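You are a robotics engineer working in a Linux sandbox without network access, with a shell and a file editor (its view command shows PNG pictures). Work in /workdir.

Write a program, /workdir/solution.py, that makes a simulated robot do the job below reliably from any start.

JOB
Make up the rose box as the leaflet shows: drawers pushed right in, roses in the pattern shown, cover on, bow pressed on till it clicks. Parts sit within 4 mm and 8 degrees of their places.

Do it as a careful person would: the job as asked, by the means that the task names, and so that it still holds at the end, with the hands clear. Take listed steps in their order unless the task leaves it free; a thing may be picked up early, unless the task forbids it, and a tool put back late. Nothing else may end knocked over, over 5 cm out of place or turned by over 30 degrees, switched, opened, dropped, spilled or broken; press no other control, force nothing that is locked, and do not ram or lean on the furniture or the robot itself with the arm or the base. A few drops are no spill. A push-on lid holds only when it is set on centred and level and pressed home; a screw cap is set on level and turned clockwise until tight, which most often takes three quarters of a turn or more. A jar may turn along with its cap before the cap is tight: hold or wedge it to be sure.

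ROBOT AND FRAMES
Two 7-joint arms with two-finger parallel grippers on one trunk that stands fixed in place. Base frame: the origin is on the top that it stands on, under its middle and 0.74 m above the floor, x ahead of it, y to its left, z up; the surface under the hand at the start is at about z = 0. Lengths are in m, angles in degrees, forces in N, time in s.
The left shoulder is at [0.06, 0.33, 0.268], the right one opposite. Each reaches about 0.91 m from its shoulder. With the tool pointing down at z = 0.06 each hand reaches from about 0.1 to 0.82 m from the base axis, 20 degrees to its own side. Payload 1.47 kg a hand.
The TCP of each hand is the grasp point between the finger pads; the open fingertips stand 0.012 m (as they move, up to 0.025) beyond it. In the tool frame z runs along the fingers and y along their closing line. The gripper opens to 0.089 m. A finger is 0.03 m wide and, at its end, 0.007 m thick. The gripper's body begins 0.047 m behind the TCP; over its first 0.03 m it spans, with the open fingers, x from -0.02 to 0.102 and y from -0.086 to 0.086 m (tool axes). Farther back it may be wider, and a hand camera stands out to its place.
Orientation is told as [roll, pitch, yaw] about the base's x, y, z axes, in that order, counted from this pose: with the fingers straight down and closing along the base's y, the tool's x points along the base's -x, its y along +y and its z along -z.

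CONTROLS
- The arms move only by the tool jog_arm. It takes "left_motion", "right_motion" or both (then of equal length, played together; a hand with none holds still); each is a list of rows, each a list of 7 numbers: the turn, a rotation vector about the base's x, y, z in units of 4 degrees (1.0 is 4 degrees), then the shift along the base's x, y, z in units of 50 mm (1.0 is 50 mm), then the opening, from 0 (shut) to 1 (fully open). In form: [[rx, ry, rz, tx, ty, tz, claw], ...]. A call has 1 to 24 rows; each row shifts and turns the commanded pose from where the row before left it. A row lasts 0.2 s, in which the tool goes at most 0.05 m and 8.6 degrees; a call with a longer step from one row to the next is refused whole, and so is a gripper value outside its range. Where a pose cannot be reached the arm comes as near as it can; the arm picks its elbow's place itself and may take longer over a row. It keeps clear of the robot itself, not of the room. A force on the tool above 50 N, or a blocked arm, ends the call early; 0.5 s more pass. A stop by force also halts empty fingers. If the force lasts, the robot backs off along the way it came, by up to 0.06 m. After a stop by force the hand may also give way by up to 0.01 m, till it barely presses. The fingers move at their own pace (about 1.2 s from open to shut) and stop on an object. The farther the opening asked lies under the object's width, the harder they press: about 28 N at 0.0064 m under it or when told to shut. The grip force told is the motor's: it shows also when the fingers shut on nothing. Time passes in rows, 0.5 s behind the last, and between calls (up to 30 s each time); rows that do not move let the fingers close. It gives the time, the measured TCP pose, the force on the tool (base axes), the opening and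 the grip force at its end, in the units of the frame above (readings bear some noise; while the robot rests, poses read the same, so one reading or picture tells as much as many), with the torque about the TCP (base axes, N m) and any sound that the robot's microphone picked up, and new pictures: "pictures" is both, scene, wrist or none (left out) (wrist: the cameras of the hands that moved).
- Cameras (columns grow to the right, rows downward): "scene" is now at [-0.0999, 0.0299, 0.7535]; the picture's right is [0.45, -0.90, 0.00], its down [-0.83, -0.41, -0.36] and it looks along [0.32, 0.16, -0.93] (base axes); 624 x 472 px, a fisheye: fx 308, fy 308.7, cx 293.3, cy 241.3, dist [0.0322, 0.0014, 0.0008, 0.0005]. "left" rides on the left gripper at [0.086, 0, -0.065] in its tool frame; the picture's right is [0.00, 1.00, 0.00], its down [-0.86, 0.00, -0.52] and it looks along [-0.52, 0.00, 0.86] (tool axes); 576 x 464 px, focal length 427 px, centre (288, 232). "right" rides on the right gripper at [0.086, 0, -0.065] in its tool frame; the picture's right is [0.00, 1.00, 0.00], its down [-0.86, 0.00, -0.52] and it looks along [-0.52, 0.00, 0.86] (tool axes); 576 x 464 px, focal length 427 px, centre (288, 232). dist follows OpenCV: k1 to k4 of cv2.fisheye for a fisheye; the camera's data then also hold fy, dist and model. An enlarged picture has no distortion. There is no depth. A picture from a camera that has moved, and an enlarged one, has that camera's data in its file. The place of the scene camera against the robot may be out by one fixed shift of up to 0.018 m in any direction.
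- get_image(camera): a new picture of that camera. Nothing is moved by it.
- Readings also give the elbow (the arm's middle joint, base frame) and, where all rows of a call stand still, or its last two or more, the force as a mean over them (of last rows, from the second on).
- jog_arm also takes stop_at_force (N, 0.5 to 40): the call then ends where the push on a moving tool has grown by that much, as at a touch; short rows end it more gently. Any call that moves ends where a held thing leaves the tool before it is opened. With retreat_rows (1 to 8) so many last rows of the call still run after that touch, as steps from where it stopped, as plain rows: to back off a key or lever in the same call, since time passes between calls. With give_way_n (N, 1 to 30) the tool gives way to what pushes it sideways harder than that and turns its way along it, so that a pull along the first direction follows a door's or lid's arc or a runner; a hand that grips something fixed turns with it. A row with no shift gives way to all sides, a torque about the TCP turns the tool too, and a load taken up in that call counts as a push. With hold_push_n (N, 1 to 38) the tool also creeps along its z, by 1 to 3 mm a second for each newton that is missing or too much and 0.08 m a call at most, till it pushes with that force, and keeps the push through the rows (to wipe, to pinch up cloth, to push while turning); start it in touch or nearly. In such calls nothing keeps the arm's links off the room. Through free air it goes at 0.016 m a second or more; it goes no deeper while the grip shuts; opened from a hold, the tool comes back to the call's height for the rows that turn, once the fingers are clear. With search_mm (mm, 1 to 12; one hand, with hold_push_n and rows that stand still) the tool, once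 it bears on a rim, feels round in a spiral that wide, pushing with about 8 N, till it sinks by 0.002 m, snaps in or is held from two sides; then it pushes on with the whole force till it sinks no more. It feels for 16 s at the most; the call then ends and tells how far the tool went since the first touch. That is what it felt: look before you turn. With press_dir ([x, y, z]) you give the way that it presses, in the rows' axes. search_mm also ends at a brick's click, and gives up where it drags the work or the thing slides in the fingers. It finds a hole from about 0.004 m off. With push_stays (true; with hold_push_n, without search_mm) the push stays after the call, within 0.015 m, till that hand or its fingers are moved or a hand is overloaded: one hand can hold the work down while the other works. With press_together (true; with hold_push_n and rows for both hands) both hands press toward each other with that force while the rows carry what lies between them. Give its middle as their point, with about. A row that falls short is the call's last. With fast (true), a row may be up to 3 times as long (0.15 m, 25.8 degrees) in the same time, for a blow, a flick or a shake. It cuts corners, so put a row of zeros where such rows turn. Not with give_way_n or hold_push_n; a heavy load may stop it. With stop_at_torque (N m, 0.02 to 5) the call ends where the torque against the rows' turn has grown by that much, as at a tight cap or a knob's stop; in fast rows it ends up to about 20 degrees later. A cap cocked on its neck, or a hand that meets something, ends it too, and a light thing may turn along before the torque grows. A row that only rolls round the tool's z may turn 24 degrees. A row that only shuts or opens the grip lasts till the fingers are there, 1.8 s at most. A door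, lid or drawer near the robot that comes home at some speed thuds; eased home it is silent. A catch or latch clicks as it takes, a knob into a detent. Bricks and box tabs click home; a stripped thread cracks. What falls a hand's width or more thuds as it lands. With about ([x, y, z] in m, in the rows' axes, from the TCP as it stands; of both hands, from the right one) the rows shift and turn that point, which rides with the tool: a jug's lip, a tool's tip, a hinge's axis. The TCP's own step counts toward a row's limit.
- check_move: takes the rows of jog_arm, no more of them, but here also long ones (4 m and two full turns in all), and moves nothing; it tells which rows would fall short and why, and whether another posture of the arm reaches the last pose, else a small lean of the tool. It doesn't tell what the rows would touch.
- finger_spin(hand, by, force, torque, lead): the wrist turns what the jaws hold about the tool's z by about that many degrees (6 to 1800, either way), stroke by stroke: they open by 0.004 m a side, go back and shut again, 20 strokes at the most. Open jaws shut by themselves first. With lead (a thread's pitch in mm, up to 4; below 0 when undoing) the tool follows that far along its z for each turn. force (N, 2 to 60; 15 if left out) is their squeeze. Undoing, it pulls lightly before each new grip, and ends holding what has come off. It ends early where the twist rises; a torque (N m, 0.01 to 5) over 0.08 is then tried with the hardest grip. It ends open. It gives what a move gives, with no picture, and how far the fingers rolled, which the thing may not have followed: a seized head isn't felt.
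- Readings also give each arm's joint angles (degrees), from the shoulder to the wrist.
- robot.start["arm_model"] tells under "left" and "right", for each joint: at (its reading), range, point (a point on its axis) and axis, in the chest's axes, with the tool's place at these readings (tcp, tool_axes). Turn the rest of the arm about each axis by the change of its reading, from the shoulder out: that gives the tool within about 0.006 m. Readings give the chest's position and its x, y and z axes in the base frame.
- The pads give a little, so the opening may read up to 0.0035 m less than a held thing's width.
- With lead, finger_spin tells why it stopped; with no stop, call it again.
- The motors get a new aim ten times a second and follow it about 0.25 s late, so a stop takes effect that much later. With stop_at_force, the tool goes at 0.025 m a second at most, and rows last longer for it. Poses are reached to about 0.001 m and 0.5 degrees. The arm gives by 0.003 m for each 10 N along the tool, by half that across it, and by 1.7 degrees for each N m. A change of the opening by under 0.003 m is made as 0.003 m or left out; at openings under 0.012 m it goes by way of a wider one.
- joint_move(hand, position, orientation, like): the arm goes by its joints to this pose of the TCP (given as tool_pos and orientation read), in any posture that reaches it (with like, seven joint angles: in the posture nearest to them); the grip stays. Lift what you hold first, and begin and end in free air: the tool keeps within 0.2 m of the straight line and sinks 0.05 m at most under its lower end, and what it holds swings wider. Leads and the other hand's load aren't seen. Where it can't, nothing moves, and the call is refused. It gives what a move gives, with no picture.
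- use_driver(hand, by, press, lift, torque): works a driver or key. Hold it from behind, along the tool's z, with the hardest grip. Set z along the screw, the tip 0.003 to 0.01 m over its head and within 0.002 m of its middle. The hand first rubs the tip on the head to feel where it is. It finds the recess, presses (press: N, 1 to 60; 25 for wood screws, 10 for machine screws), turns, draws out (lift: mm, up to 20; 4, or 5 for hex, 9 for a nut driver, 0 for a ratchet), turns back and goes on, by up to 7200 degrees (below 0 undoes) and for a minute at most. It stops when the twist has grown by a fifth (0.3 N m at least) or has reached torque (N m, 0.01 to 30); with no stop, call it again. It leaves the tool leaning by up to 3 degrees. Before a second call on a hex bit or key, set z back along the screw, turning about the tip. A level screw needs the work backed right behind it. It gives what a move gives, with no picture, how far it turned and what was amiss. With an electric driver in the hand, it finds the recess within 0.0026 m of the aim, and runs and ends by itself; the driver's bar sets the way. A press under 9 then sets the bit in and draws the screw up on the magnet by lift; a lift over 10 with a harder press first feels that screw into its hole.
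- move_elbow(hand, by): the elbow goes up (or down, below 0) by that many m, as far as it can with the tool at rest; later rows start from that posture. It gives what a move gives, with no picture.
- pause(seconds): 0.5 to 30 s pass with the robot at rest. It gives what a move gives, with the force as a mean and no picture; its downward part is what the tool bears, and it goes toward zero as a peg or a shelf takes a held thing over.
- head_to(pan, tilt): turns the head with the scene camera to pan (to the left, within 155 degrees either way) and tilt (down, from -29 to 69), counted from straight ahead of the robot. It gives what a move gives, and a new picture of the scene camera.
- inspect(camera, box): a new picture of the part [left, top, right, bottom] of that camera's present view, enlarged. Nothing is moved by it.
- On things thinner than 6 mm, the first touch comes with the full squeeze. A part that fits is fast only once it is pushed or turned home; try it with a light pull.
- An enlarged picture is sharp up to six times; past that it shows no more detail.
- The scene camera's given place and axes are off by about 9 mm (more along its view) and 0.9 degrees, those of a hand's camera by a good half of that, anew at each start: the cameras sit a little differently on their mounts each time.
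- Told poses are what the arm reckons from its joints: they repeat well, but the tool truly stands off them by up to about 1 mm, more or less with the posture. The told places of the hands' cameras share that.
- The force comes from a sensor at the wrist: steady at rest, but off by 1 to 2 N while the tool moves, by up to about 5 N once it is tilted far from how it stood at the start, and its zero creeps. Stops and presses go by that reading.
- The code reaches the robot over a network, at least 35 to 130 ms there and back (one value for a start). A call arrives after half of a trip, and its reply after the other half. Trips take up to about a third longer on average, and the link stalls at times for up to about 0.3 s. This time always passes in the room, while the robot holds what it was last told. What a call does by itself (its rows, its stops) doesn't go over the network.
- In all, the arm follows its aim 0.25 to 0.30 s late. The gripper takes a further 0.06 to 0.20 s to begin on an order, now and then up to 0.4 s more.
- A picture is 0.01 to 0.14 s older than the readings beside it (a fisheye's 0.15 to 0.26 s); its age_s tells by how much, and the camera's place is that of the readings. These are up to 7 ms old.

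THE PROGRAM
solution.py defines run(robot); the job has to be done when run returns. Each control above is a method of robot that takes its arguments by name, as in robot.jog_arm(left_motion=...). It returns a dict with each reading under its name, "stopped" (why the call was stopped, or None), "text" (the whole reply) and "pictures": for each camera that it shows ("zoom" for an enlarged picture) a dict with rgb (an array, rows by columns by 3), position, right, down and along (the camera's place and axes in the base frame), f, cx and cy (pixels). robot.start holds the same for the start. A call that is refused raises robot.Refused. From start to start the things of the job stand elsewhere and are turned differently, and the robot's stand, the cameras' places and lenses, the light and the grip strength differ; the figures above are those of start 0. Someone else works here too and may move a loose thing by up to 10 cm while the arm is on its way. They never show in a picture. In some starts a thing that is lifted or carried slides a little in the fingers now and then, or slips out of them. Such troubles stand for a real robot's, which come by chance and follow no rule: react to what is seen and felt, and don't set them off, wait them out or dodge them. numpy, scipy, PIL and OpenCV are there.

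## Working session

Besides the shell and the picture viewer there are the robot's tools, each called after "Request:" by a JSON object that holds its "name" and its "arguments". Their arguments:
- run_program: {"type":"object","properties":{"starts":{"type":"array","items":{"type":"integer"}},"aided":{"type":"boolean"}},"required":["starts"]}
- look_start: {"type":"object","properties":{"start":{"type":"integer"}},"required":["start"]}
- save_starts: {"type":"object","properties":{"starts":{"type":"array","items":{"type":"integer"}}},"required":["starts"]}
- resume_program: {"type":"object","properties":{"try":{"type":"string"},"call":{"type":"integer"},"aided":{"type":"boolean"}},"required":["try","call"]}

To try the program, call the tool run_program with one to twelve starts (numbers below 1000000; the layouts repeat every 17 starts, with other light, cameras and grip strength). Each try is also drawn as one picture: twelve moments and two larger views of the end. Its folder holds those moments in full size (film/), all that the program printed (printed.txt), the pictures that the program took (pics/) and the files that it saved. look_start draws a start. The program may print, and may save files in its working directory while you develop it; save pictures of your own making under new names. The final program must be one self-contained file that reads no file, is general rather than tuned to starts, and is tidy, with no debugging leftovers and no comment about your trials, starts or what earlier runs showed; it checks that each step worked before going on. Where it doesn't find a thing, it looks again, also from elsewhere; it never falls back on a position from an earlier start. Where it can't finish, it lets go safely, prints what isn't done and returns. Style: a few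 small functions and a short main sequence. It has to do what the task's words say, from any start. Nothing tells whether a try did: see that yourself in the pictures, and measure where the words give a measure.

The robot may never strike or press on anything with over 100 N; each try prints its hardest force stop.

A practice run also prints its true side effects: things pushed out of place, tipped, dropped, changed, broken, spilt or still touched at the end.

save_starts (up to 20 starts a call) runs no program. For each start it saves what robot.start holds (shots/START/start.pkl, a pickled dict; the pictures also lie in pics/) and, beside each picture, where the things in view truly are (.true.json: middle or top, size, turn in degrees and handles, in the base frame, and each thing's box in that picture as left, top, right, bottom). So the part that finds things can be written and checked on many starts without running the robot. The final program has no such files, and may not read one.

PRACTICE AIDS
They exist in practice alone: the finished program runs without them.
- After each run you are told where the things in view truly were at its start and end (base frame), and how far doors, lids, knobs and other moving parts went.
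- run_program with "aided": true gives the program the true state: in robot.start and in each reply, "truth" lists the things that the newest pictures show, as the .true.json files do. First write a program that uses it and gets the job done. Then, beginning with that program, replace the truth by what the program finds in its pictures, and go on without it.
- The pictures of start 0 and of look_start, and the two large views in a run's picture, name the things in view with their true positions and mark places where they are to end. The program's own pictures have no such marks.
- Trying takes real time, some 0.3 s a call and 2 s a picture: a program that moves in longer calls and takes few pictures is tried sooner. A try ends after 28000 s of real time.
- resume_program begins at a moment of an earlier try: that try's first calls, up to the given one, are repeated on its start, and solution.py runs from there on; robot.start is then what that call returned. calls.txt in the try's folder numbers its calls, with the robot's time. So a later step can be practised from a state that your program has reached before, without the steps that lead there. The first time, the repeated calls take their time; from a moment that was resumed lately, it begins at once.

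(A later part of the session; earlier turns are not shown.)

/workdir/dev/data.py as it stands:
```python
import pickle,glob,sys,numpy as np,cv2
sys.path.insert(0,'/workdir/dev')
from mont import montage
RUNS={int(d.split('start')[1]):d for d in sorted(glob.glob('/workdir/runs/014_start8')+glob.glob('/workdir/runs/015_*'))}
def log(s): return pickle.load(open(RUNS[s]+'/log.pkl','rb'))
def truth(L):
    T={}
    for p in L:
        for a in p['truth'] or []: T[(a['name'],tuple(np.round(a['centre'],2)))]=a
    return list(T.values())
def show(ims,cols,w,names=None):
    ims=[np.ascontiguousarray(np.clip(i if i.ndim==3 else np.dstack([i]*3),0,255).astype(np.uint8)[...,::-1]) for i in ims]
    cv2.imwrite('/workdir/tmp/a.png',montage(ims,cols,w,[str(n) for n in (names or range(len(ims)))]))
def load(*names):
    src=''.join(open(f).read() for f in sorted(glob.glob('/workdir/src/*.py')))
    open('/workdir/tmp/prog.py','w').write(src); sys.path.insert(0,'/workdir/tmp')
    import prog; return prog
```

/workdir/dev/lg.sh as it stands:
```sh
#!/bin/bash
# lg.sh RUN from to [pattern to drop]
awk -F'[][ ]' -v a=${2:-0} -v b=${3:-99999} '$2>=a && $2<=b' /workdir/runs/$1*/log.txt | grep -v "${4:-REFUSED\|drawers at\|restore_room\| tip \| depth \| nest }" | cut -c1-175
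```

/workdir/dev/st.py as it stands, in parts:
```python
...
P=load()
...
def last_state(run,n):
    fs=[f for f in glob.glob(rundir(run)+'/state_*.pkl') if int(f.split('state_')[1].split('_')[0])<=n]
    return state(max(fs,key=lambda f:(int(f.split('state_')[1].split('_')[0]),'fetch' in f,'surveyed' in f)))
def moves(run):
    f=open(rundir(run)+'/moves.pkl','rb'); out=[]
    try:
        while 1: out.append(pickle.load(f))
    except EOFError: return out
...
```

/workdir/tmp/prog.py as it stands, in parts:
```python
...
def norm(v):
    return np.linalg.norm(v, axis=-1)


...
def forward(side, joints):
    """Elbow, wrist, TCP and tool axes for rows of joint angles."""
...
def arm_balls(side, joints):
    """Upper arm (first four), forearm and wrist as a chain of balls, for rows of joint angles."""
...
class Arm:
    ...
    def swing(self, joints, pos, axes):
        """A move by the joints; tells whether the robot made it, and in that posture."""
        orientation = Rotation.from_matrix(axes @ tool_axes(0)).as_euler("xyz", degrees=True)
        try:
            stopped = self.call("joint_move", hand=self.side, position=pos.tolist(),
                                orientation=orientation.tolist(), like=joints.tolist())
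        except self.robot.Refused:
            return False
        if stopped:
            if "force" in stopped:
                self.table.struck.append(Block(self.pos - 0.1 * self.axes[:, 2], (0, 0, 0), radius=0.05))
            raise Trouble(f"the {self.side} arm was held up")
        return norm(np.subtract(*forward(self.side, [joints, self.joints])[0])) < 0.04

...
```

Request:
{"name": "run_program", "arguments": {"starts": [12,14,16,6,7,8], "aided": true}}

```text
start 12: the program ran to its end; ended at 622 s after 413 calls; force stops 0; side effects: none; picture: runs/035_start12/film.png
truly, at the start (base frame, m): rose box middle [0.309, -0.08, 0.037], turned -91.0 degrees; soap drawer middle [0.483, -0.133, 0.015], turned 172.0 degrees; soap drawer middle [0.559, -0.308, 0.015], turned 91.0 degrees; soap rose middle [0.422, 0.211, 0.038], turned -90.0 degrees; soap rose middle [0.422, 0.153, 0.038], turned -90.0 degrees; soap rose middle [0.422, 0.095, 0.038], turned -90.0 degrees; soap rose middle [0.364, 0.211, 0.038], turned -90.0 degrees; soap rose middle [0.364, 0.153, 0.038], turned -90.0 degrees; soap rose middle [0.364, 0.095, 0.038], turned -90.0 degrees; soap rose middle [0.306, 0.211, 0.038], turned -90.0 degrees; soap rose middle [0.306, 0.153, 0.038], turned -90.0 degrees; soap rose middle [0.306, 0.095, 0.038], turned -90.0 degrees; soap rose middle [0.345, 0.341, 0.031], turned 8.0 degrees; soap rose middle [0.077, 0.095, 0.031], turned -18.0 degrees; soap rose middle [0.174, -0.013, 0.031], turned 30.0 degrees; clear cover middle [0.302, -0.305, 0.037], turned 169.0 degrees
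truly, at the end (base frame, m): rose box middle [0.317, -0.078, 0.037], turned -91.0 degrees; soap drawer middle [0.281, -0.028, 0.019], turned -91.0 degrees; soap drawer middle [0.279, -0.128, 0.019], turned -91.0 degrees; soap rose middle [0.268, -0.052, 0.078], turned -62.0 degrees; soap rose middle [0.267, -0.102, 0.078], turned -92.0 degrees; soap rose middle [0.266, -0.151, 0.078], turned -107.0 degrees; soap rose middle [0.317, -0.102, 0.078], turned -77.0 degrees; soap rose middle [0.316, -0.153, 0.078], turned -107.0 degrees; soap rose middle [0.269, -0.002, 0.078], turned -91.0 degrees; soap rose middle [0.365, -0.154, 0.078], turned -137.0 degrees; soap rose middle [0.319, -0.003, 0.078], turned -92.0 degrees; soap rose middle [0.319, -0.053, 0.078], turned -108.0 degrees; soap rose middle [0.37, -0.004, 0.078], turned 5.0 degrees; soap rose middle [0.369, -0.055, 0.078], turned 40.0 degrees; soap rose middle [0.367, -0.104, 0.078], turned -86.0 degrees; clear cover middle [0.317, -0.077, 0.103], turned 89.0 degrees
Looking again: the fingers met something above a purple rose.
The rose box is made up.
[413] END real 611s cpu 33s

start 14: the program ran to its end; ended at 1398 s after 823 calls; force stops 0; side effects: none; picture: runs/035_start14/film.png
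truly, at the start (base frame, m): rose box middle [0.248, -0.077, 0.037], turned -98.0 degrees; soap drawer middle [0.414, -0.141, 0.015], turned 11.0 degrees; soap drawer middle [0.516, -0.28, 0.015], turned -176.0 degrees; soap rose middle [0.495, 0.214, 0.038], turned -90.0 degrees; soap rose middle [0.495, 0.156, 0.038], turned -90.0 degrees; soap rose middle [0.495, 0.098, 0.038], turned -90.0 degrees; soap rose middle [0.392, 0.296, 0.031], turned 30.0 degrees; soap rose middle [0.437, 0.156, 0.038], turned -90.0 degrees; soap rose middle [0.437, 0.098, 0.038], turned -90.0 degrees; soap rose middle [0.313, 0.33, 0.031], turned -42.0 degrees; soap rose middle [0.379, 0.156, 0.038], turned -90.0 degrees; soap rose middle [0.379, 0.098, 0.038], turned -90.0 degrees; soap rose middle [0.072, 0.231, 0.031], turned 94.0 degrees; soap rose middle [0.321, 0.156, 0.038], turned -90.0 degrees; soap rose middle [0.189, 0.145, 0.031], turned 116.0 degrees; clear cover middle [0.323, -0.317, 0.037], turned 1.0 degrees
truly, at the end (base frame, m): rose box middle [0.258, -0.074, 0.037], turned -98.0 degrees; soap drawer middle [0.228, -0.02, 0.019], turned -98.0 degrees; soap drawer middle [0.214, -0.118, 0.019], turned -98.0 degrees; soap rose middle [0.254, -0.099, 0.078], turned -81.0 degrees; soap rose middle [0.205, -0.092, 0.078], turned -83.0 degrees; soap rose middle [0.198, -0.141, 0.078], turned -112.0 degrees; soap rose middle [0.319, -0.007, 0.078], turned 15.0 degrees; soap rose middle [0.247, -0.148, 0.078], turned -112.0 degrees; soap rose middle [0.219, 0.008, 0.078], turned -112.0 degrees; soap rose middle [0.298, -0.155, 0.078], turned -49.0 degrees; soap rose middle [0.268, 0.0, 0.078], turned -37.0 degrees; soap rose middle [0.262, -0.05, 0.078], turned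 -82.0 degrees; soap rose middle [0.072, 0.231, 0.031], turned 94.0 degrees; soap rose middle [0.312, -0.056, 0.078], turned -112.0 degrees; soap rose middle [0.304, -0.106, 0.078], turned 123.0 degrees; clear cover middle [0.323, -0.317, 0.037], turned 1.0 degrees
Looking again: the right hand has lost hold of the drawer.
Looking again: a red rose is not where it was.
Looking again: no red rose is to be seen.
Looking again: no red rose is to be seen.
Looking again: a red rose is not where it was.
Looking again: no red rose is to be seen.
Looking again: the left arm was held up.
Looking again: no red rose is to be seen.
Looking again: the left arm was held up.
Looking again: no red rose is to be seen.
Not done: front row, cover, bow.
[823] END real 1309s cpu 327s

start 16: the program ran to its end; ended at 101 s after 59 calls; force stops 0; side effects: none; picture: runs/035_start16/film.png
truly, at the start (base frame, m): rose box middle [0.328, -0.081, 0.037], turned -88.0 degrees; soap drawer middle [0.478, -0.109, 0.015], turned -176.0 degrees; soap drawer middle [0.517, -0.306, 0.015], turned 160.0 degrees; soap rose middle [0.515, 0.19, 0.031], turned 135.0 degrees; soap rose middle [0.428, 0.151, 0.038], turned -89.0 degrees; soap rose middle [0.429, 0.093, 0.038], turned -89.0 degrees; soap rose middle [0.526, 0.293, 0.031], turned -172.0 degrees; soap rose middle [0.37, 0.149, 0.038], turned -89.0 degrees; soap rose middle [0.371, 0.091, 0.038], turned -89.0 degrees; soap rose middle [0.395, 0.314, 0.031], turned 29.0 degrees; soap rose middle [0.312, 0.148, 0.038], turned -89.0 degrees; soap rose middle [0.313, 0.09, 0.038], turned -89.0 degrees; soap rose middle [0.135, 0.189, 0.031], turned 131.0 degrees; soap rose middle [0.254, 0.147, 0.038],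 turned -89.0 degrees; soap rose middle [0.214, 0.069, 0.031], turned -4.0 degrees; clear cover middle [0.311, -0.314, 0.037], turned 0.0 degrees
truly, at the end (base frame, m): rose box middle [0.328, -0.081, 0.037], turned -88.0 degrees; soap drawer middle [0.478, -0.109, 0.015], turned -176.0 degrees; soap drawer middle [0.517, -0.306, 0.015], turned 160.0 degrees; soap rose middle [0.515, 0.19, 0.031], turned 135.0 degrees; soap rose middle [0.428, 0.151, 0.038], turned -89.0 degrees; soap rose middle [0.526, 0.293, 0.031], turned -172.0 degrees; soap rose middle [0.37, 0.149, 0.038], turned -89.0 degrees; soap rose middle [0.395, 0.314, 0.031], turned 29.0 degrees; soap rose middle [0.312, 0.148, 0.038], turned -89.0 degrees; soap rose middle [0.313, 0.09, 0.038], turned -89.0 degrees; soap rose middle [0.135, 0.189, 0.031], turned 131.0 degrees; soap rose middle [0.254, 0.147, 0.038], turned -89.0 degrees; soap rose middle [0.214, 0.069, 0.031], turned -4.0 degrees; clear cover middle [0.311, -0.314, 0.037], turned 0.0 degrees; dotted bow middle [0.473, 0.011, 0.015], turned -83.0 degrees; rose carrier middle [0.341, 0.149, 0.017], turned -89.0 degrees
[59]    text: the left forearm leant on something, up to 34 N
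[59] END real 85s cpu 10s

start 6: the program ran to its end; ended at 869 s after 513 calls; force stops 0; side effects: none; picture: runs/035_start6/film.png
truly, at the start (base frame, m): rose box middle [0.256, -0.053, 0.037], turned -93.0 degrees; soap drawer middle [0.43, -0.129, 0.015], turned -170.0 degrees; soap drawer middle [0.607, -0.296, 0.015], turned 141.0 degrees; soap rose middle [0.529, 0.236, 0.034], turned 149.0 degrees; soap rose middle [0.436, 0.163, 0.038], turned -87.0 degrees; soap rose middle [0.439, 0.105, 0.038], turned -87.0 degrees; soap rose middle [0.482, 0.311, 0.031], turned -17.0 degrees; soap rose middle [0.378, 0.16, 0.038], turned -87.0 degrees; soap rose middle [0.381, 0.103, 0.038], turned -87.0 degrees; soap rose middle [0.308, 0.4, 0.016], turned 3.0 degrees; soap rose middle [0.32, 0.158, 0.038], turned -87.0 degrees; soap rose middle [0.323, 0.1, 0.038], turned -87.0 degrees; soap rose middle [0.117, 0.226, 0.031], turned 178.0 degrees; soap rose middle [0.262, 0.155, 0.038], turned -87.0 degrees; soap rose middle [0.265, 0.097, 0.038], turned -87.0 degrees; clear cover middle [0.291, -0.309, 0.037], turned -1.0 degrees
truly, at the end (base frame, m): rose box middle [0.264, -0.059, 0.037], turned -96.0 degrees; soap drawer middle [0.231, -0.006, 0.019], turned -96.0 degrees; soap drawer middle [0.221, -0.105, 0.019], turned -96.0 degrees; soap rose middle [0.216, -0.03, 0.078], turned -170.0 degrees; soap rose middle [0.211, -0.078, 0.078], turned -78.0 degrees; soap rose middle [0.206, -0.128, 0.078], turned -120.0 degrees; soap rose middle [0.261, -0.083, 0.078], turned -82.0 degrees; soap rose middle [0.255, -0.133, 0.078], turned -93.0 degrees; soap rose middle [0.221, 0.021, 0.078], turned -108.0 degrees; soap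 rose middle [0.32, 0.011, 0.078], turned -8.0 degrees; soap rose middle [0.271, 0.016, 0.078], turned -77.0 degrees; soap rose middle [0.267, -0.034, 0.078], turned -94.0 degrees; soap rose middle [0.305, -0.139, 0.078], turned -127.0 degrees; soap rose middle [0.315, -0.039, 0.078], turned -123.0 degrees; soap rose middle [0.31, -0.089, 0.078], turned -78.0 degrees; clear cover middle [0.264, -0.06, 0.103], turned 84.0 degrees
Looking again: a red rose is not where it was.
Looking again: the fingers met something above a red rose.
The rose box is made up.
[513] END real 896s cpu 180s

start 7: the program ran to its end; ended at 929 s after 597 calls; force stops 0; side effects: none; picture: runs/035_start7/film.png
truly, at the start (base frame, m): rose box middle [0.296, 0.344, 0.037], turned 11.0 degrees; soap drawer middle [0.486, 0.244, 0.015], turned 170.0 degrees; soap drawer middle [0.426, 0.084, 0.015], turned -174.0 degrees; soap rose middle [0.422, 0.611, 0.038], turned -90.0 degrees; soap rose middle [0.422, 0.553, 0.038], turned -90.0 degrees; soap rose middle [0.422, 0.495, 0.038], turned -90.0 degrees; soap rose middle [0.364, 0.553, 0.038], turned -90.0 degrees; soap rose middle [0.364, 0.495, 0.038], turned -90.0 degrees; soap rose middle [0.306, 0.611, 0.038], turned -90.0 degrees; soap rose middle [0.306, 0.553, 0.038], turned -90.0 degrees; soap rose middle [0.306, 0.495, 0.038], turned -90.0 degrees; soap rose middle [0.272, 0.693, 0.031], turned 118.0 degrees; clear cover middle [0.225, 0.108, 0.037], turned -9.0 degrees; dotted bow middle [0.475, 0.384, 0.015], turned -105.0 degrees; rose tester bottle middle [0.361, -0.046, 0.037], turned -90.0 degrees; lilac tester bottle middle [0.315, -0.046, 0.037], turned -90.0 degrees
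truly, at the end (base frame, m): rose box middle [0.294, 0.365, 0.037], turned 7.0 degrees; soap drawer middle [0.348, 0.334, 0.019], turned 7.0 degrees; soap drawer middle [0.249, 0.322, 0.019], turned 7.0 degrees; soap rose middle [0.276, 0.312, 0.078], turned 177.0 degrees; soap rose middle [0.325, 0.318, 0.078], turned -130.0 degrees; soap rose middle [0.363, 0.322, 0.09], turned -77.0 degrees; soap rose middle [0.214, 0.405, 0.078], turned 0.0 degrees; soap rose middle [0.22, 0.356, 0.078], turned -68.0 degrees; soap rose middle [0.226, 0.308, 0.079], turned 40.0 degrees; soap rose middle [0.319, 0.368, 0.078], turned -96.0 degrees; soap rose middle [0.369, 0.374, 0.078], turned -98.0 degrees; soap rose middle [0.269, 0.362, 0.078], turned -84.0 degrees; soap rose middle [0.363, 0.423, 0.078], turned 108.0 degrees; soap rose middle [0.263, 0.411, 0.078], turned -39.0 degrees; soap rose middle [0.313, 0.417, 0.078], turned 21.0 degrees; clear cover middle [0.295, 0.367, 0.111], turned 0.0 degrees
Looking again: the fingers met something above a purple rose.
Looking again: a rose does not stand in its hole.
Looking again: the left hand has lost hold of the cover.
Looking again: the box is not where it was.
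Looking again: the box is not where it was.
Looking again: the box is not where it was.
Looking again: the box is not where it was.
Looking again: the box is not where it was.
Looking again: the box is not where it was.
Looking again: the box is not where it was.
Not done: cover, bow.
[597] END real 946s cpu 101s

start 8: the program ran to its end; ended at 852 s after 525 calls; force stops 0; side effects: none; picture: runs/035_start8/film.png
truly, at the start (base frame, m): rose box middle [0.278, 0.307, 0.037], turned 7.0 degrees; soap drawer middle [0.419, 0.111, 0.015], turned 175.0 degrees; soap drawer middle [0.498, 0.081, 0.015], turned -180.0 degrees; soap rose middle [0.493, 0.61, 0.031], turned 123.0 degrees; soap rose middle [0.422, 0.553, 0.038], turned -90.0 degrees; soap rose middle [0.422, 0.318, 0.016], turned 118.0 degrees; soap rose middle [0.364, 0.611, 0.038], turned -90.0 degrees; soap rose middle [0.364, 0.553, 0.038], turned -90.0 degrees; soap rose middle [0.364, 0.495, 0.038], turned -90.0 degrees; soap rose middle [0.281, 0.713, 0.031], turned 172.0 degrees; soap rose middle [0.306, 0.553, 0.038], turned -90.0 degrees; soap rose middle [0.306, 0.495, 0.038], turned -90.0 degrees; soap rose middle [0.248, 0.553, 0.038], turned -90.0 degrees; clear cover middle [0.242, 0.102, 0.037], turned -5.0 degrees; dotted bow middle [0.467, 0.305, 0.015], turned 161.0 degrees; rose tester bottle middle [0.361, -0.046, 0.037], turned -90.0 degrees
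truly, at the end (base frame, m): rose box middle [0.273, 0.317, 0.037], turned 7.0 degrees; soap drawer middle [0.327, 0.286, 0.019], turned 7.0 degrees; soap drawer middle [0.229, 0.274, 0.019], turned 7.0 degrees; soap rose middle [0.298, 0.319, 0.078], turned 101.0 degrees; soap rose middle [0.304, 0.27, 0.078], turned 87.0 degrees; soap rose middle [0.292, 0.369, 0.078], turned 100.0 degrees; soap rose middle [0.341, 0.375, 0.078], turned -128.0 degrees; soap rose middle [0.199, 0.307, 0.078], turned -82.0 degrees; soap rose middle [0.354, 0.276, 0.078], turned -127.0 degrees; soap rose middle [0.254, 0.263, 0.078], turned 149.0 degrees; soap rose middle [0.242, 0.362, 0.078], turned -94.0 degrees; soap rose middle [0.248, 0.314, 0.078], turned -122.0 degrees; soap rose middle [0.192, 0.356, 0.078], turned -85.0 degrees; soap rose middle [0.347, 0.325, 0.078], turned -114.0 degrees; soap rose middle [0.205, 0.257, 0.078], turned 65.0 degrees; clear cover middle [0.274, 0.316, 0.103], turned 7.0 degrees
Looking again: a drawer had to be worked free.
Looking again: a rose does not stand in its hole.
The rose box is made up.
[525] END real 812s cpu 73s
```

```bash
cd /workdir; dev/lg.sh 035_start16 0 100 | tail -20; echo; grep -n "TROUBLE\|planted\| depth\| tip " runs/035_start7/log.txt | tail -42 | cut -c1-190
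```

```text
[59 101s]    text: the left forearm leant on something, up to 34 N
[59 101s]    text: stopped (left hand): the arm was blocked; the commanded pose is now the measured one
[59 101s] END real 85s cpu 10s

54:[224 383s] tip [13.2  0.1 64.3] [11.6 -0.  65. ] True True 5 true [ 4.8  0.6 34.5] t15 dyaw 88.0
55:[226 388s] depth 0.0269 [-0.6, 0.3, 0.9]
56:[230 392s] planted 0.0
61:[242 406s] tip [ 2.  -0.4 65.5] [-0.5  0.  65.8] True True 6 true [ 0.6 -0.3 35.2] t0 dyaw -90.0
62:[244 410s] depth 0.0274 [0.0, 0.2, 1.5]
63:[248 414s] planted 0.0
68:[260 430s] tip [12.5 -0.7 64.3] [12.   0.  64.8] True True 2 true [ 5.2  0.2 33.9] t15 dyaw 88.0
69:[262 434s] depth 0.0269 [-0.4, 0.4, 1.1]
70:[266 438s] planted 0.0
75:[278 453s] tip [ 1.9 -0.2 65.8] [-0.8  0.  66.3] True True 4 true [ 0.7 -0.2 34.6] t1 dyaw -89.7
76:[280 458s] depth 0.0276 [-0.1, -0.3, 0.9]
77:[284 461s] planted 0.0
82:[292 472s] TROUBLE the fingers met something above a purple rose | take:1490 < fetch:2038 < complete:2060
90:[329 530s] tip [ 0.6  0.6 65.7] [-0.4 -0.  66.1] True True 3 true [ 5.4  0.4 28.3] t1 dyaw 89.9
91:[334 536s] depth 0.0153 [0.0, -0.1, -0.2]
93:[338 540s] planted 0.95
94:[338 540s] TROUBLE a rose does not stand in its hole | plant_rose:1775 < fit:2015 < fetch:2038
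102:[376 601s] tip [ 0.2  0.2 66.2] [-0.7  0.  66.7] True True 4 true [ 5.2  0.1 28. ] t1 dyaw 89.9
103:[381 608s] depth 0.0118 [0.0, 0.2, 0.1]
104:[387 614s] depth 0.0097 [-0.1, 0.0, 0.4]
105:[393 622s] depth 0.0136 [-0.1, -0.1, 0.1]
106:[399 629s] depth 0.0238 [-0.6, -0.1, 1.4]
107:[403 633s] planted 0.2
112:[415 650s] tip [-0.5  2.8 66. ] [-0.4  0.  66.6] True True 3 true [ 4.4  1.7 27.7] t4 dyaw -89.8
113:[420 656s] depth 0.0137 [-0.3, 0.1, 0.2]
114:[425 662s] depth 0.0279 [-1.1, -1.1, 5.4]
115:[429 666s] planted 0.0
120:[441 685s] tip [12.1 -1.2 64. ] [11.5  0.  64.6] True True 2 true [ 8.2 -0.6 26.4] t15 dyaw -89.3
121:[446 691s] depth 0.013 [0.0, 0.4, 0.4]
122:[452 698s] depth 0.0205 [0.0, 0.5, 0.1]
123:[456 703s] planted 0.0
132:[483 780s] tip [15.5 -0.7 62.4] [15.7  0.  62.9] True True 1 true [ 5.2  0.1 34.7] t20 dyaw 76.3
133:[485 785s] depth 0.026 [0.4, 0.0, 1.3]
134:[489 789s] planted 0.0
154:[533 848s] TROUBLE the left hand has lost hold of the cover | call:841 < jog:858 < feel:886 < nest_cover:1789
155:[544 864s] TROUBLE the box is not where it was | track_box:1209 < locate_box:1199 < survey:1321 < survey:2212
156:[553 876s] TROUBLE the box is not where it was | track_box:1209 < locate_box:1199 < survey:1321 < survey:2212
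157:[561 883s] TROUBLE the box is not where it was | track_box:1209 < locate_box:1199 < survey:1321 < survey:2212
158:[570 895s] TROUBLE the box is not where it was | track_box:1209 < locate_box:1199 < survey:1321 < survey:2212
159:[579 907s] TROUBLE the box is not where it was | track_box:1209 < locate_box:1199 < survey:1321 < survey:2212
160:[587 918s] TROUBLE the box is not where it was | track_box:1209 < locate_box:1199 < survey:1321 < survey:2212
161:[595 926s] TROUBLE the box is not where it was | track_box:1209 < locate_box:1199 < survey:1321 < survey:2212
```

View /workdir/runs/035_start16/film.png

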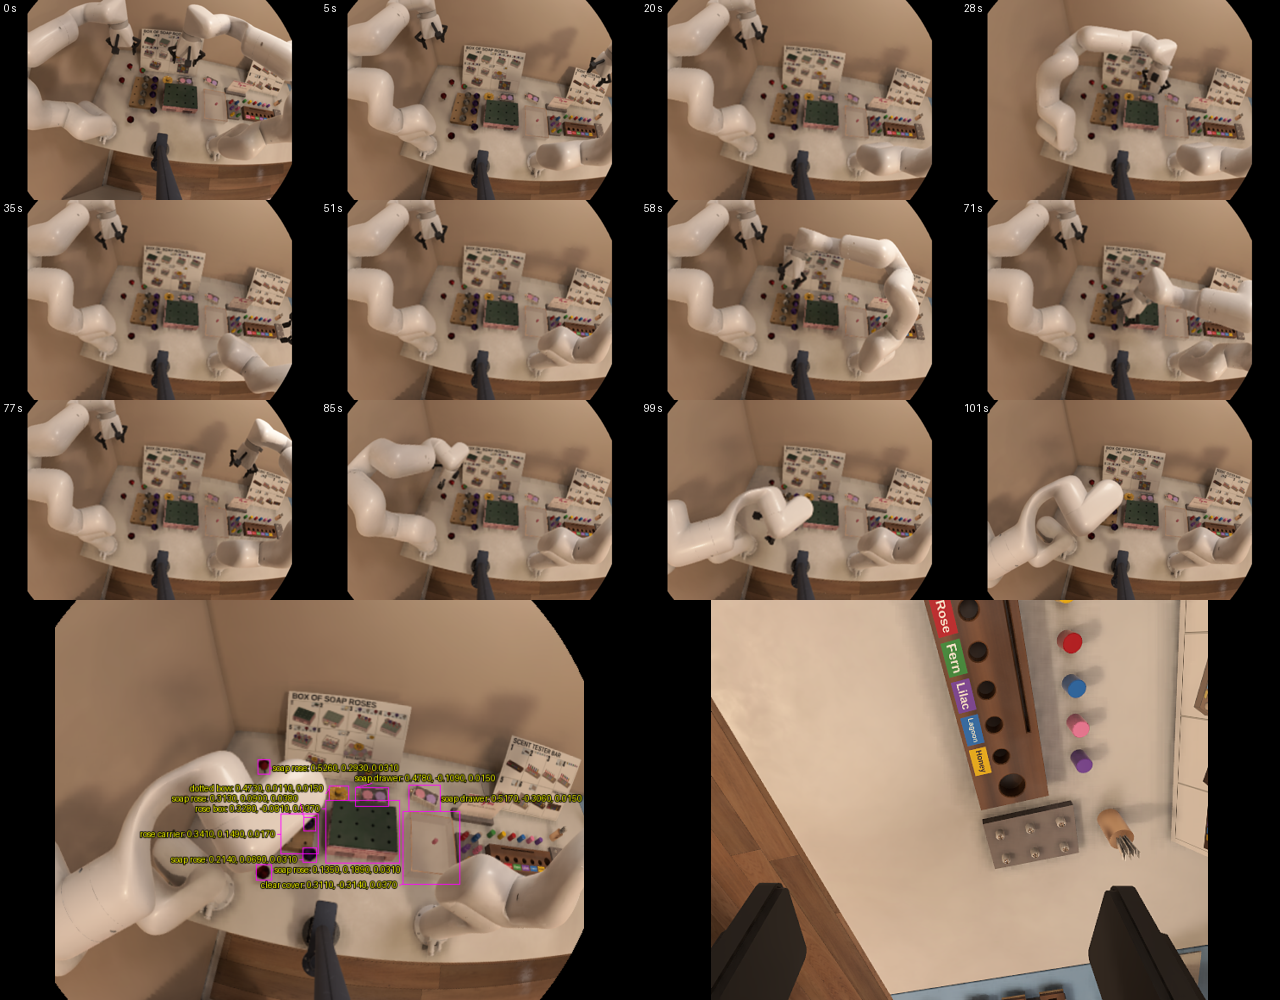

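```bash
cd /workdir; cat runs/035_start16/log.txt | cut -c1-200; cat dev/mv.py; python3 dev/mv.py 035_start16 48 60 | cut -c1-220; sed -n 1,80p dev/st.py
```

```text
[59 101s]    text: the left forearm leant on something, up to 34 N
[59 101s]    text: stopped (left hand): the arm was blocked; the commanded pose is now the measured one
[59 101s] END real 85s cpu 10s
from st import *
def moves(run):
    f=open(glob.glob(f'/workdir/runs/{run}*')[0]+'/moves.pkl','rb'); out=[]
    try:
        while 1: out.append(pickle.load(f))
    except EOFError: return out
if __name__=='__main__':
    for m in moves(sys.argv[1]):
        if int(sys.argv[2])<=m['n']<=int(sys.argv[3]):
            r=m['r']; s=m['side']; print(m['n'],m['name'][:3],s[0],np.round(r[s+'_tool_pos'],3),np.round(r[s+'_joint angles']).astype(int),'elb',np.round(r[s+'_elbow'],2),*(('like',np.round(m['k']['like']).astype(int)) if 'like' in m['k'] else (np.round(r[s+'_ft_force'],1),r[s+'_finger_gap'])),'STOP' if r['stopped'] else '')
48 joi r [ 0.267 -0.684  0.41 ] [ -27  -13  -28   99   -6   92 -130] elb [ 0.03 -0.34  0.56] like [ -29  -13  -26   99   -5   93 -130] 
49 joi l [0.401 0.295 0.198] [ -6 -17  27 140 -22  67 120] elb [0.02 0.3  0.56] like [ -5 -17  26 140 -22  67 120] 
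51 joi l [0.434 0.344 0.197] [-17 -19  15 142   4  54  19] elb [0.02 0.3  0.56] like [-19 -19  17 142   5  54  18] 
53 joi l [0.512 0.263 0.198] [-15  -4  35 130 -34  53 100] elb [0.09 0.31 0.56] like [-16  -4  35 130 -34  52 100] 
55 joi l [0.564 0.285 0.198] [ 22   7 -17 115   3  56 -13] elb [0.14 0.31 0.55] like [ 28   7 -24 115   4  56 -14] 
57 joi l [0.126 0.167 0.197] [ 27 -46  43 151  13  92 141] elb [-0.12  0.38  0.5 ] like [ 28 -45  42 151  12  92 142] 
59 joi l [0.198 0.177 0.283] [ 25 -60  36 148   0  88 114] elb [-0.16  0.4   0.45] like [ -7 -95  36 147  14  85  60] STOP
import sys,pickle,json,glob,numpy as np,cv2
sys.path.insert(0,'/workdir/dev')
from data import load,show
P=load()
P._say=print; P._fmt=lambda l:[t.kind for t in l]; P._err=lambda t:t.kind
def state(f):
    b=pickle.load(open(f,'rb'))
    for k,v in dict(struck=[],move=None,failed=[],box_place=b.__dict__.get("box_place")).items(): b.table.__dict__.setdefault(k,v)
    t=b.table
    for a in b.arms: a.__dict__.setdefault('clicked',False)
    while len(t.walls)<3: t.walls.append(P.wall(((1,0,0),(0,1,0),(0,-1,0))[len(t.walls)],2))
    if t.grid.shape[0]>200:
        for k in('grid','known','clutter','to_clutter','to_unknown'): setattr(t,k,getattr(t,k)[72:258].copy())
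        t.eye=np.array([-0.1,0.03,0.75])
    for t in b.table.things+b.table.reserved+[a.held for a in b.arms if a.held]: t.__dict__.setdefault('ajar',{})
    return b
def plot(b,extra=(),scale=1):
    t=b.table; g=t.grid
    im=np.full(g.shape,255,np.uint8); im[~t.known]=(190,190,190); im[t.clutter]=(0,0,0)
    col={'box':(0,150,0),'drawer':(255,0,255),'cover':(0,150,255),'bow':(220,200,0),'rack':(140,80,0),'red':(255,0,0),'white':(100,200,200),'purple':(120,0,200),'leaflet':(255,150,150),'lane':(0,255,0)}
    for w in t.walls+P.STAND: im[w.distance(g+[0,0,0.02])<0]=(120,120,120)
    for th in list(t.things)+list(extra):
        for z in (0.01,0.05,0.1)[:3 if th.kind=='leaflet' else 2]:
            im[P.clearance(np.insert(g+[0,0,z],3,0.003,-1),th.solids())<0]=col[th.kind]
    return im[3:168][::-1,::-1]
def pic(path):
    d=json.load(open(path[:-4]+'.json')); d['rgb']=cv2.imread(path)[...,::-1].copy(); return d
import re
def rundir(run): return glob.glob(f'/workdir/runs/{run}*')[0]
def official(run,n):
    """number in calls.txt of harness call n"""
    return n-sum(int(m.group(1))<=n for m in re.finditer(r'\[(\d+) \d+s\] REFUSED',open(rundir(run)+'/log.txt').read()))
def pictures(run):
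    """{harness call: file}"""
    d=rundir(run); log=open(d+'/log.txt').read()
    ref={int(m.group(1)) for m in re.finditer(r'\[(\d+) \d+s\] REFUSED',log)}
    fs=[f for f in sorted(glob.glob(d+'/pics/*.png'),key=lambda f:int(f.split('/')[-1].split('_')[0])) if not f.split('/')[-1].startswith('000')]
    if glob.glob(d+'/shots.txt'): return dict(zip(map(int,open(d+'/shots.txt').read().split()),fs[-len(open(d+'/shots.txt').read().split()):]))
    out={}; n=0
    for l in open(d+'/calls.txt').read().strip().split('\n'):
        n+=1
        while n in ref: n+=1
        if l.split()[-1] in('get_image','inspect','head_to'): out[n]=fs[len(out)]
    return out
def last_state(run,n):
    fs=[f for f in glob.glob(rundir(run)+'/state_*.pkl') if int(f.split('state_')[1].split('_')[0])<=n]
    return state(max(fs,key=lambda f:(int(f.split('state_')[1].split('_')[0]),'fetch' in f,'surveyed' in f)))
def moves(run):
    f=open(rundir(run)+'/moves.pkl','rb'); out=[]
    try:
        while 1: out.append(pickle.load(f))
    except EOFError: return out
def view_at(run,n):
    """bench state and masked view of the newest picture at harness call n"""
    ps=pictures(run); k=max(k for k in ps if k<=n); b=last_state(run,k)
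    for m in moves(run):
        if m['n']<=k: b.arms[0].readings.update(m['r'])
    arm=[a for a in b.arms if a.side in ps[k]][0]; v=P.View(arm.camera,pic(ps[k])); P.hide_robot(v,b.arms); return b,arm,v
def overlay(v,things,im=None):
    im=v.picture['rgb'].copy() if im is None else im
    for t in things:
        for ch,pts in t.parts(): cv2.polylines(im,[v.outline(pts)],True,(0,255,0),1)
    return im
if __name__=='__main__':
    bs=[state(f) for f in sys.argv[1:]]
    show([plot(b) for b in bs],min(len(bs),2),600,[f.split('/')[1] for f in sys.argv[1:]])
```

```bash
cd /workdir; cat src/10_geometry.py
```

```text
# ---------------------------------------------------------------- geometry

def norm(v):
    return np.linalg.norm(v, axis=-1)


def unit(v):
    return v / np.maximum(norm(v), 1e-12)[..., None]


def wrap(angle, period=360):
    return (angle + period / 2) % period - period / 2


def heading(v):
    return np.degrees(np.arctan2(v[1], v[0]))


def at_height(point, z):
    return np.array([point[0], point[1], z])


def turn(axes, *angles):
    """Rotation matrices from Euler angles, each a number or an array."""
    angles = np.stack(np.broadcast_arrays(*angles), -1)
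    matrices = Rotation.from_euler(axes, angles.reshape(-1, len(axes)), degrees=True).as_matrix()
    return matrices.reshape(angles.shape[:-1] + (3, 3))


def turning(direction, other):
    """The least turn that takes one direction to another."""
    return Rotation.align_vectors(other, direction)[0].as_matrix()


def tool_axes(yaw, lean=0.0):
    """Fingers down, camera opposite to yaw; a positive lean moves the hand's body toward yaw."""
    return turn("ZY", yaw, lean) @ np.diag([-1.0, 1, -1])


def lattice(half, step):
    """Points that fill a rectangle round the origin, its edges included."""
    xs, ys = (np.linspace(-h, h, int(np.ceil(2 * h / step)) + 1) for h in half)
    return np.array([[x, y, 0] for x in xs for y in ys])


def forward(side, joints):
    """Elbow, wrist, TCP and tool axes for rows of joint angles."""
    q = np.atleast_2d(joints) * JOINT_SIGN[side]
    upper = turn("ZYZ", *q[:, :3].T)
    fore = upper @ turn("Y", q[:, 3])
    last = fore @ turn("ZY", *q[:, 4:6].T)
    elbow = SHOULDER[side] + upper @ UPPER_ARM
    wrist = elbow + fore @ FOREARM
    return elbow, wrist, wrist + last @ WRIST, last @ turn("Z", q[:, 6] + 180)


def inverse(side, pos, axes):
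    """Rows of joint angles that reach a pose: closed form, for each of many angles of the last joint."""
    roll = np.repeat(np.arange(-170, 171, 2.0), 2)
    last = axes @ turn("Z", 180 - roll)
    span = pos - last @ WRIST - SHOULDER[side]
    bend = (norm(span) ** 2 - norm(UPPER_ARM) ** 2 - norm(FOREARM) ** 2) / (2 * norm(UPPER_ARM) * norm(FOREARM))
    elbow = np.degrees(np.arccos(bend.clip(-1, 1)) + np.arctan2(*UPPER_ARM[::2]) - np.arctan2(*FOREARM[::2]))
    slant = np.degrees(np.arctan2(*(UPPER_ARM + turn("Y", elbow) @ FOREARM).T[::2]))
    along, hinge = unit(span), last[:, :, 1]
    share = (along * hinge).sum(1)
    across = hinge - share[:, None] * along
    cos = -share / np.tan(np.radians(elbow - slant)) / np.maximum(norm(across), 1e-9)
    sin = np.resize([1, -1], len(roll)) * np.sqrt((1 - cos ** 2).clip(0))
    inward = unit(cos[:, None] * unit(across) + sin[:, None] * np.cross(along, unit(across)))
    upper = np.stack([inward, np.cross(along, inward), along], -1) @ turn("Y", -slant)
    rest = (upper @ turn("Y", elbow)).transpose(0, 2, 1) @ last
    q = np.degrees([np.arctan2(upper[:, 1, 2], upper[:, 0, 2]), np.arccos(upper[:, 2, 2].clip(-1, 1)),
                    np.arctan2(upper[:, 2, 1], -upper[:, 2, 0]), np.radians(elbow),
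                    np.arctan2(-rest[:, 0, 1], rest[:, 1, 1]), np.arctan2(-rest[:, 2, 0], rest[:, 2, 2]),
                    np.radians(roll)]).T[(abs(bend) < 1) & (abs(cos) < 1)]
    q = wrap(np.r_[q, q * [1, -1, 1, 1, 1, 1, 1] + [180, 0, 180, 0, 0, 0, 0]] * JOINT_SIGN[side])
    return q[((q > JOINT_RANGE[0]) & (q < JOINT_RANGE[1])).all(1)]


def follow(side, joints, pos, axes):
    """The postures on the straight way to a pose, if the joints turn as little as they can."""
    way = [joints]
    for steps_left in (5, 4, 3, 2, 1):
        _, _, places, frames = forward(side, way[-1] + np.r_[np.zeros((1, 7)), 0.01 * np.eye(7)])
        places, frames = np.r_[places, [pos]], np.r_[frames, [axes]]
        changes = np.c_[places - places[0], Rotation.from_matrix(frames @ frames[0].T).as_rotvec()]
        way.append(way[-1] + 0.01 * np.linalg.pinv(changes[1:8].T) @ changes[8] / steps_left)
    return np.array(way)


def finger_reach(gap):
    """How far the fingertips stand beyond the TCP."""
    return np.sqrt(0.055 ** 2 - (gap / 2 - 0.009) ** 2) - 0.03


@lru_cache
def hand_balls(gap):
    """The hand as balls (x, y, z, radius) in its tool axes."""
    tip = finger_reach(gap)
    balls = [(0, 0, -0.068, 0.021), (-0.038, 0, -0.1, 0.024), (0.06, 0, -0.11, 0.012),
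             (0, 0, -0.175, 0.044), (0, 0, -0.25, 0.055)]
    for s in (-1, 1):
        balls += [(x, s * (gap / 2 + 0.003), tip - 0.003, 0.003) for x in (-0.012, 0, 0.012)]
        balls += [(x, s * (gap / 2 + 0.006), tip - 0.022, 0.006) for x in (-0.009, 0.009)]
        balls += [(0, s * (gap / 2 + 0.012), tip - 0.048, 0.015), (0, s * (gap / 2 + 0.03), -0.055, 0.017),
                  (0, s * 0.03, -0.068, 0.021), (0, s * 0.018, -0.115, 0.038), (0.092, s * 0.008, -0.085, 0.02)]
    return np.array(balls)


def placed(balls, pos, axes):
    """Balls given in tool axes, in the base frame (for one pose or for rows of poses)."""
    centres = np.expand_dims(pos, -2) + balls[:, :3] @ np.swapaxes(axes, -1, -2)
    return np.concatenate([centres, np.broadcast_to(balls[:, 3:], centres.shape[:-1] + (1,))], -1)


def arm_balls(side, joints):
    """Upper arm (first four), forearm and wrist as a chain of balls, for rows of joint angles."""
    q = np.atleast_2d(joints) * JOINT_SIGN[side]
    upper = turn("ZYZ", *q[:, :3].T)
    shoulder = placed(np.array([[0, 0, 0, 0.06], [0, -0.07, 0, 0.06]]), SHOULDER[side], turn("Z", q[:, 0]))
    middle = placed(np.array([[0, 0, 0.16, 0.06], [*UPPER_ARM, 0.07]]), SHOULDER[side], upper)
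    fore = np.array([[0, 0.088, 0, 0.05], [-0.07, 0.08, 0.09, 0.05], [-0.0775, 0, 0.13, 0.06],
                     [-0.0775, 0, 0.24, 0.06], [*FOREARM, 0.075]])
    return np.concatenate([shoulder, middle, placed(fore, middle[:, 1, :3], upper @ turn("Y", q[:, 3]))], 1)


def ball_gaps(a, b):
    """Least distance between two sets of balls (the leading axes broadcast)."""
    a, b = a[..., :, None, :], b[..., None, :, :]
    return (norm(a[..., :3] - b[..., :3]) - a[..., 3] - b[..., 3]).min((-1, -2))


@dataclass(eq=False)
class Block:
    """A solid: a cuboid with half sizes, grown by a radius."""
    centre: np.ndarray
    half: tuple
    axes: np.ndarray = field(default_factory=lambda: np.eye(3))
    radius: float = 0.0

    def distance(self, points):
        out = abs((points - self.centre) @ self.axes) - self.half
        return norm(out.clip(0)) + out.max(-1).clip(None, 0) - self.radius

    def corners(self):
        """Balls whose hull is the solid's part above the table."""
        points = self.centre + np.array(list(product((-1, 1), repeat=3))) * self.half @ self.axes.T
        return np.c_[points[:, :2], points[:, 2].clip(0), np.full(8, self.radius)]


def clearance(balls, solids):
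    """Distance of each ball to the nearest of the solids."""
    gaps = [solid.distance(balls[..., :3]) for solid in solids]
    return np.min(gaps + [np.ones(balls.shape[:-1])], axis=0) - balls[..., 3]


STAND = [Block(np.array([0, 0, 0.4]), (0.015, 0.015, 0.4), radius=0.015),
         Block(np.array([0, 0, 0]), (0, 0, 0), radius=0.058),
         Block(np.array([0.035, 0, 0.07]), (0.05, 0.03, 0.03))]
STAND += [Block(at_height(shoulder, z), (0, 0, z), radius=radius)
          for shoulder in SHOULDER.values() for z, radius in ((0, 0.068), (0.13, 0.056))]
BEHIND = Block(np.array([-1, 0, 0]), (0.97, 0, 2), radius=0.09)  # the hands stay away from the mast and what is behind it
```

```bash
cd /workdir/dev; cat > k10.py <<'EOF'
from st import *
rows=[]
for d in sorted(glob.glob('/workdir/runs/0[23]*')):
    if not glob.glob(d+'/moves.pkl'): continue
    try: ms=moves(d.split('/')[-1])
    except Exception as e: continue
    for m in ms:
        if m['name']=='joint_move':
            s=m['side']; q=np.array(m['r'][s+'_joint angles']); l=np.array(m['k']['like'])
            e=P.norm(np.subtract(*P.forward(s,[q,l])[0]))
            rows.append((d.split('/')[-1],m['n'],s,l,q,e,bool(m['r']['stopped'])))
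print(len(rows))
L=np.array([r[3] for r in rows]); E=np.array([r[5] for r in rows]); S=np.array([r[6] for r in rows])
for a,b in ((-101,-85),(-85,-70),(-70,-55),(-55,-40),(-40,-10),(-10,10),(10,40),(40,120)):
    k=(L[:,1]>=a)&(L[:,1]<b); print(a,b,k.sum(),'elbow off>4cm',(E[k&~S]>0.04).sum(),'>2cm',(E[k&~S]>0.02).sum(),'stopped',S[k].sum())
for r in rows:
    if r[5]>0.04: print(r[0],r[1],r[2][0],r[3].round().astype(int),r[4].round().astype(int),round(r[5],2),r[6])
b=last_state('035_start16',58) if glob.glob('/workdir/runs/035_start16/state_*') else None
for q in ([27,-46,43,151,13,92,141],[25,-60,36,148,0,88,114],[-7,-95,36,147,14,85,60]):
    B=P.arm_balls('left',np.array(q,float))[0]; print((B[:,1]+B[:,3]).round(3), B[4].round(3))
EOF
python3 k10.py | tail -45; cd ..; python3 - <<'EOF'
import pickle
s=pickle.load(open('/workdir/shots/16/start.pkl','rb'))
print([ (j['range']) for j in s['arm_model']['left']['joints']] if 'joints' in s['arm_model']['left'] else s['arm_model']['left'].keys())
EOF
```

```text
dict_keys(['at', 'range', 'point', 'axis', 'slides', 'tcp', 'tool_axes'])Traceback (most recent call last):
  File "/workdir/dev/k10.py", line 9, in <module>
    s=m['side']; q=np.array(m['r'][s+'_joint angles']); l=np.array(m['k']['like'])
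                                                                   ~~~~~~^^^^^^^^
KeyError: 'like'
```

```bash
cd /workdir/dev; sed -i "s/if m\['name'\]=='joint_move':/if m['name']=='joint_move' and 'like' in m['k']:/" k10.py; python3 k10.py | tail -45; python3 -c "
import pickle
s=pickle.load(open('/workdir/shots/16/start.pkl','rb'))
print(s['arm_model']['left']['range'])"
```

```text
5244
-101 -85 33 elbow off>4cm 3 >2cm 8 stopped 1
-85 -70 77 elbow off>4cm 1 >2cm 9 stopped 0
-70 -55 265 elbow off>4cm 4 >2cm 18 stopped 0
-55 -40 394 elbow off>4cm 0 >2cm 3 stopped 0
-40 -10 2682 elbow off>4cm 0 >2cm 15 stopped 10
-10 10 945 elbow off>4cm 0 >2cm 4 stopped 2
10 40 787 elbow off>4cm 0 >2cm 0 stopped 8
40 120 61 elbow off>4cm 0 >2cm 0 stopped 1
026_start3 44 l [ 14 -35  -2 154   1  59 -48] [  30  -15  -30  136    5   78 -131] 0.11 True
026_start3 97 l [  36  -11  -39  131    6   84 -154] [  24  -30   -4  151   29   70 -121] 0.1 True
027_start3 314 l [  9 -70  29 119  10 134 114] [ 18 -65  28 120   9 133 124] 0.05 False
028_start9 296 r [ 28 -57  35  68  14  99  11] [ 55 -38  53  67 -22 101  33] 0.11 False
028_start9 301 r [ -6 -38  88  96  17  82  80] [ 51 -34  35  92   1 103  59] 0.17 True
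030_start7 177 l [-89 -66  61 109 -25 119 -12] [-74 -41  68 106 -34 133  10] 0.13 False
030_start7 179 l [-92 -73  59 102 -27 122  27] [-75 -36  75  97 -40 144  60] 0.18 False
031_start7 40 l [-59  25   5  76   8  60 -28] [-56  15   0  87   8  61 -38] 0.05 True
031_start7 53 l [-62  30   5  79  18  61 -66] [-60  20   1  87  17  69 -80] 0.06 True
031_start7 79 l [-57  24   2  90  11  47 -32] [-58  15   1  97  10  54 -47] 0.05 True
031_start7 92 l [-59  32   0  64  18  74 -62] [-59  21  -1  74  17  80 -77] 0.06 True
031_start7 105 l [-57  31   1  78  19  60 -64] [-56  22   0  85  18  66 -74] 0.05 True
031_start7 118 l [-62  43   1  57  20  81 -94] [ -61   26   -1   72   18   87 -106] 0.08 True
034_start16 837 r [ 66 -28   1 163   1  45 126] [ 46 -12   5 138   1  53 111] 0.09 True
035_start14 210 l [-118  -93   20   87    2  103  -11] [-66 -35  78  80 -60 139  44] 0.29 False
035_start14 575 l [-35 -61  30  98  -6 102 -40] [  2 -43  30  96 -30 112 -14] 0.15 False
035_start14 576 l [ -32 -100   -8  127  -29  126   60] [-56 -95 -17 129 -24 116  40] 0.12 False
035_start14 579 l [-36 -96  23 144  -3  94  48] [ -6 -83  23 143 -19 100  74] 0.16 False
035_start16 59 l [ -7 -95  36 147  14  85  60] [ 25 -60  36 148   0  88 114] 0.23 True
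[0.39  0.328 0.442 0.452 0.47  0.364 0.307 0.231 0.175] [-0.054  0.42   0.542  0.05 ]
[0.39  0.327 0.449 0.47  0.504 0.409 0.34  0.265 0.21 ] [-0.11   0.454  0.496  0.05 ]
[0.39  0.321 0.371 0.333 0.383 0.318 0.251 0.227 0.219] [-0.243  0.333  0.336  0.05 ]
[[-175.0, 175.0], [-116.0, 118.0], [-175.0, 175.0], [-3.0, 181.0], [-175.0, 175.0], [-95.0, 178.0], [-175.0, 175.0]]
```

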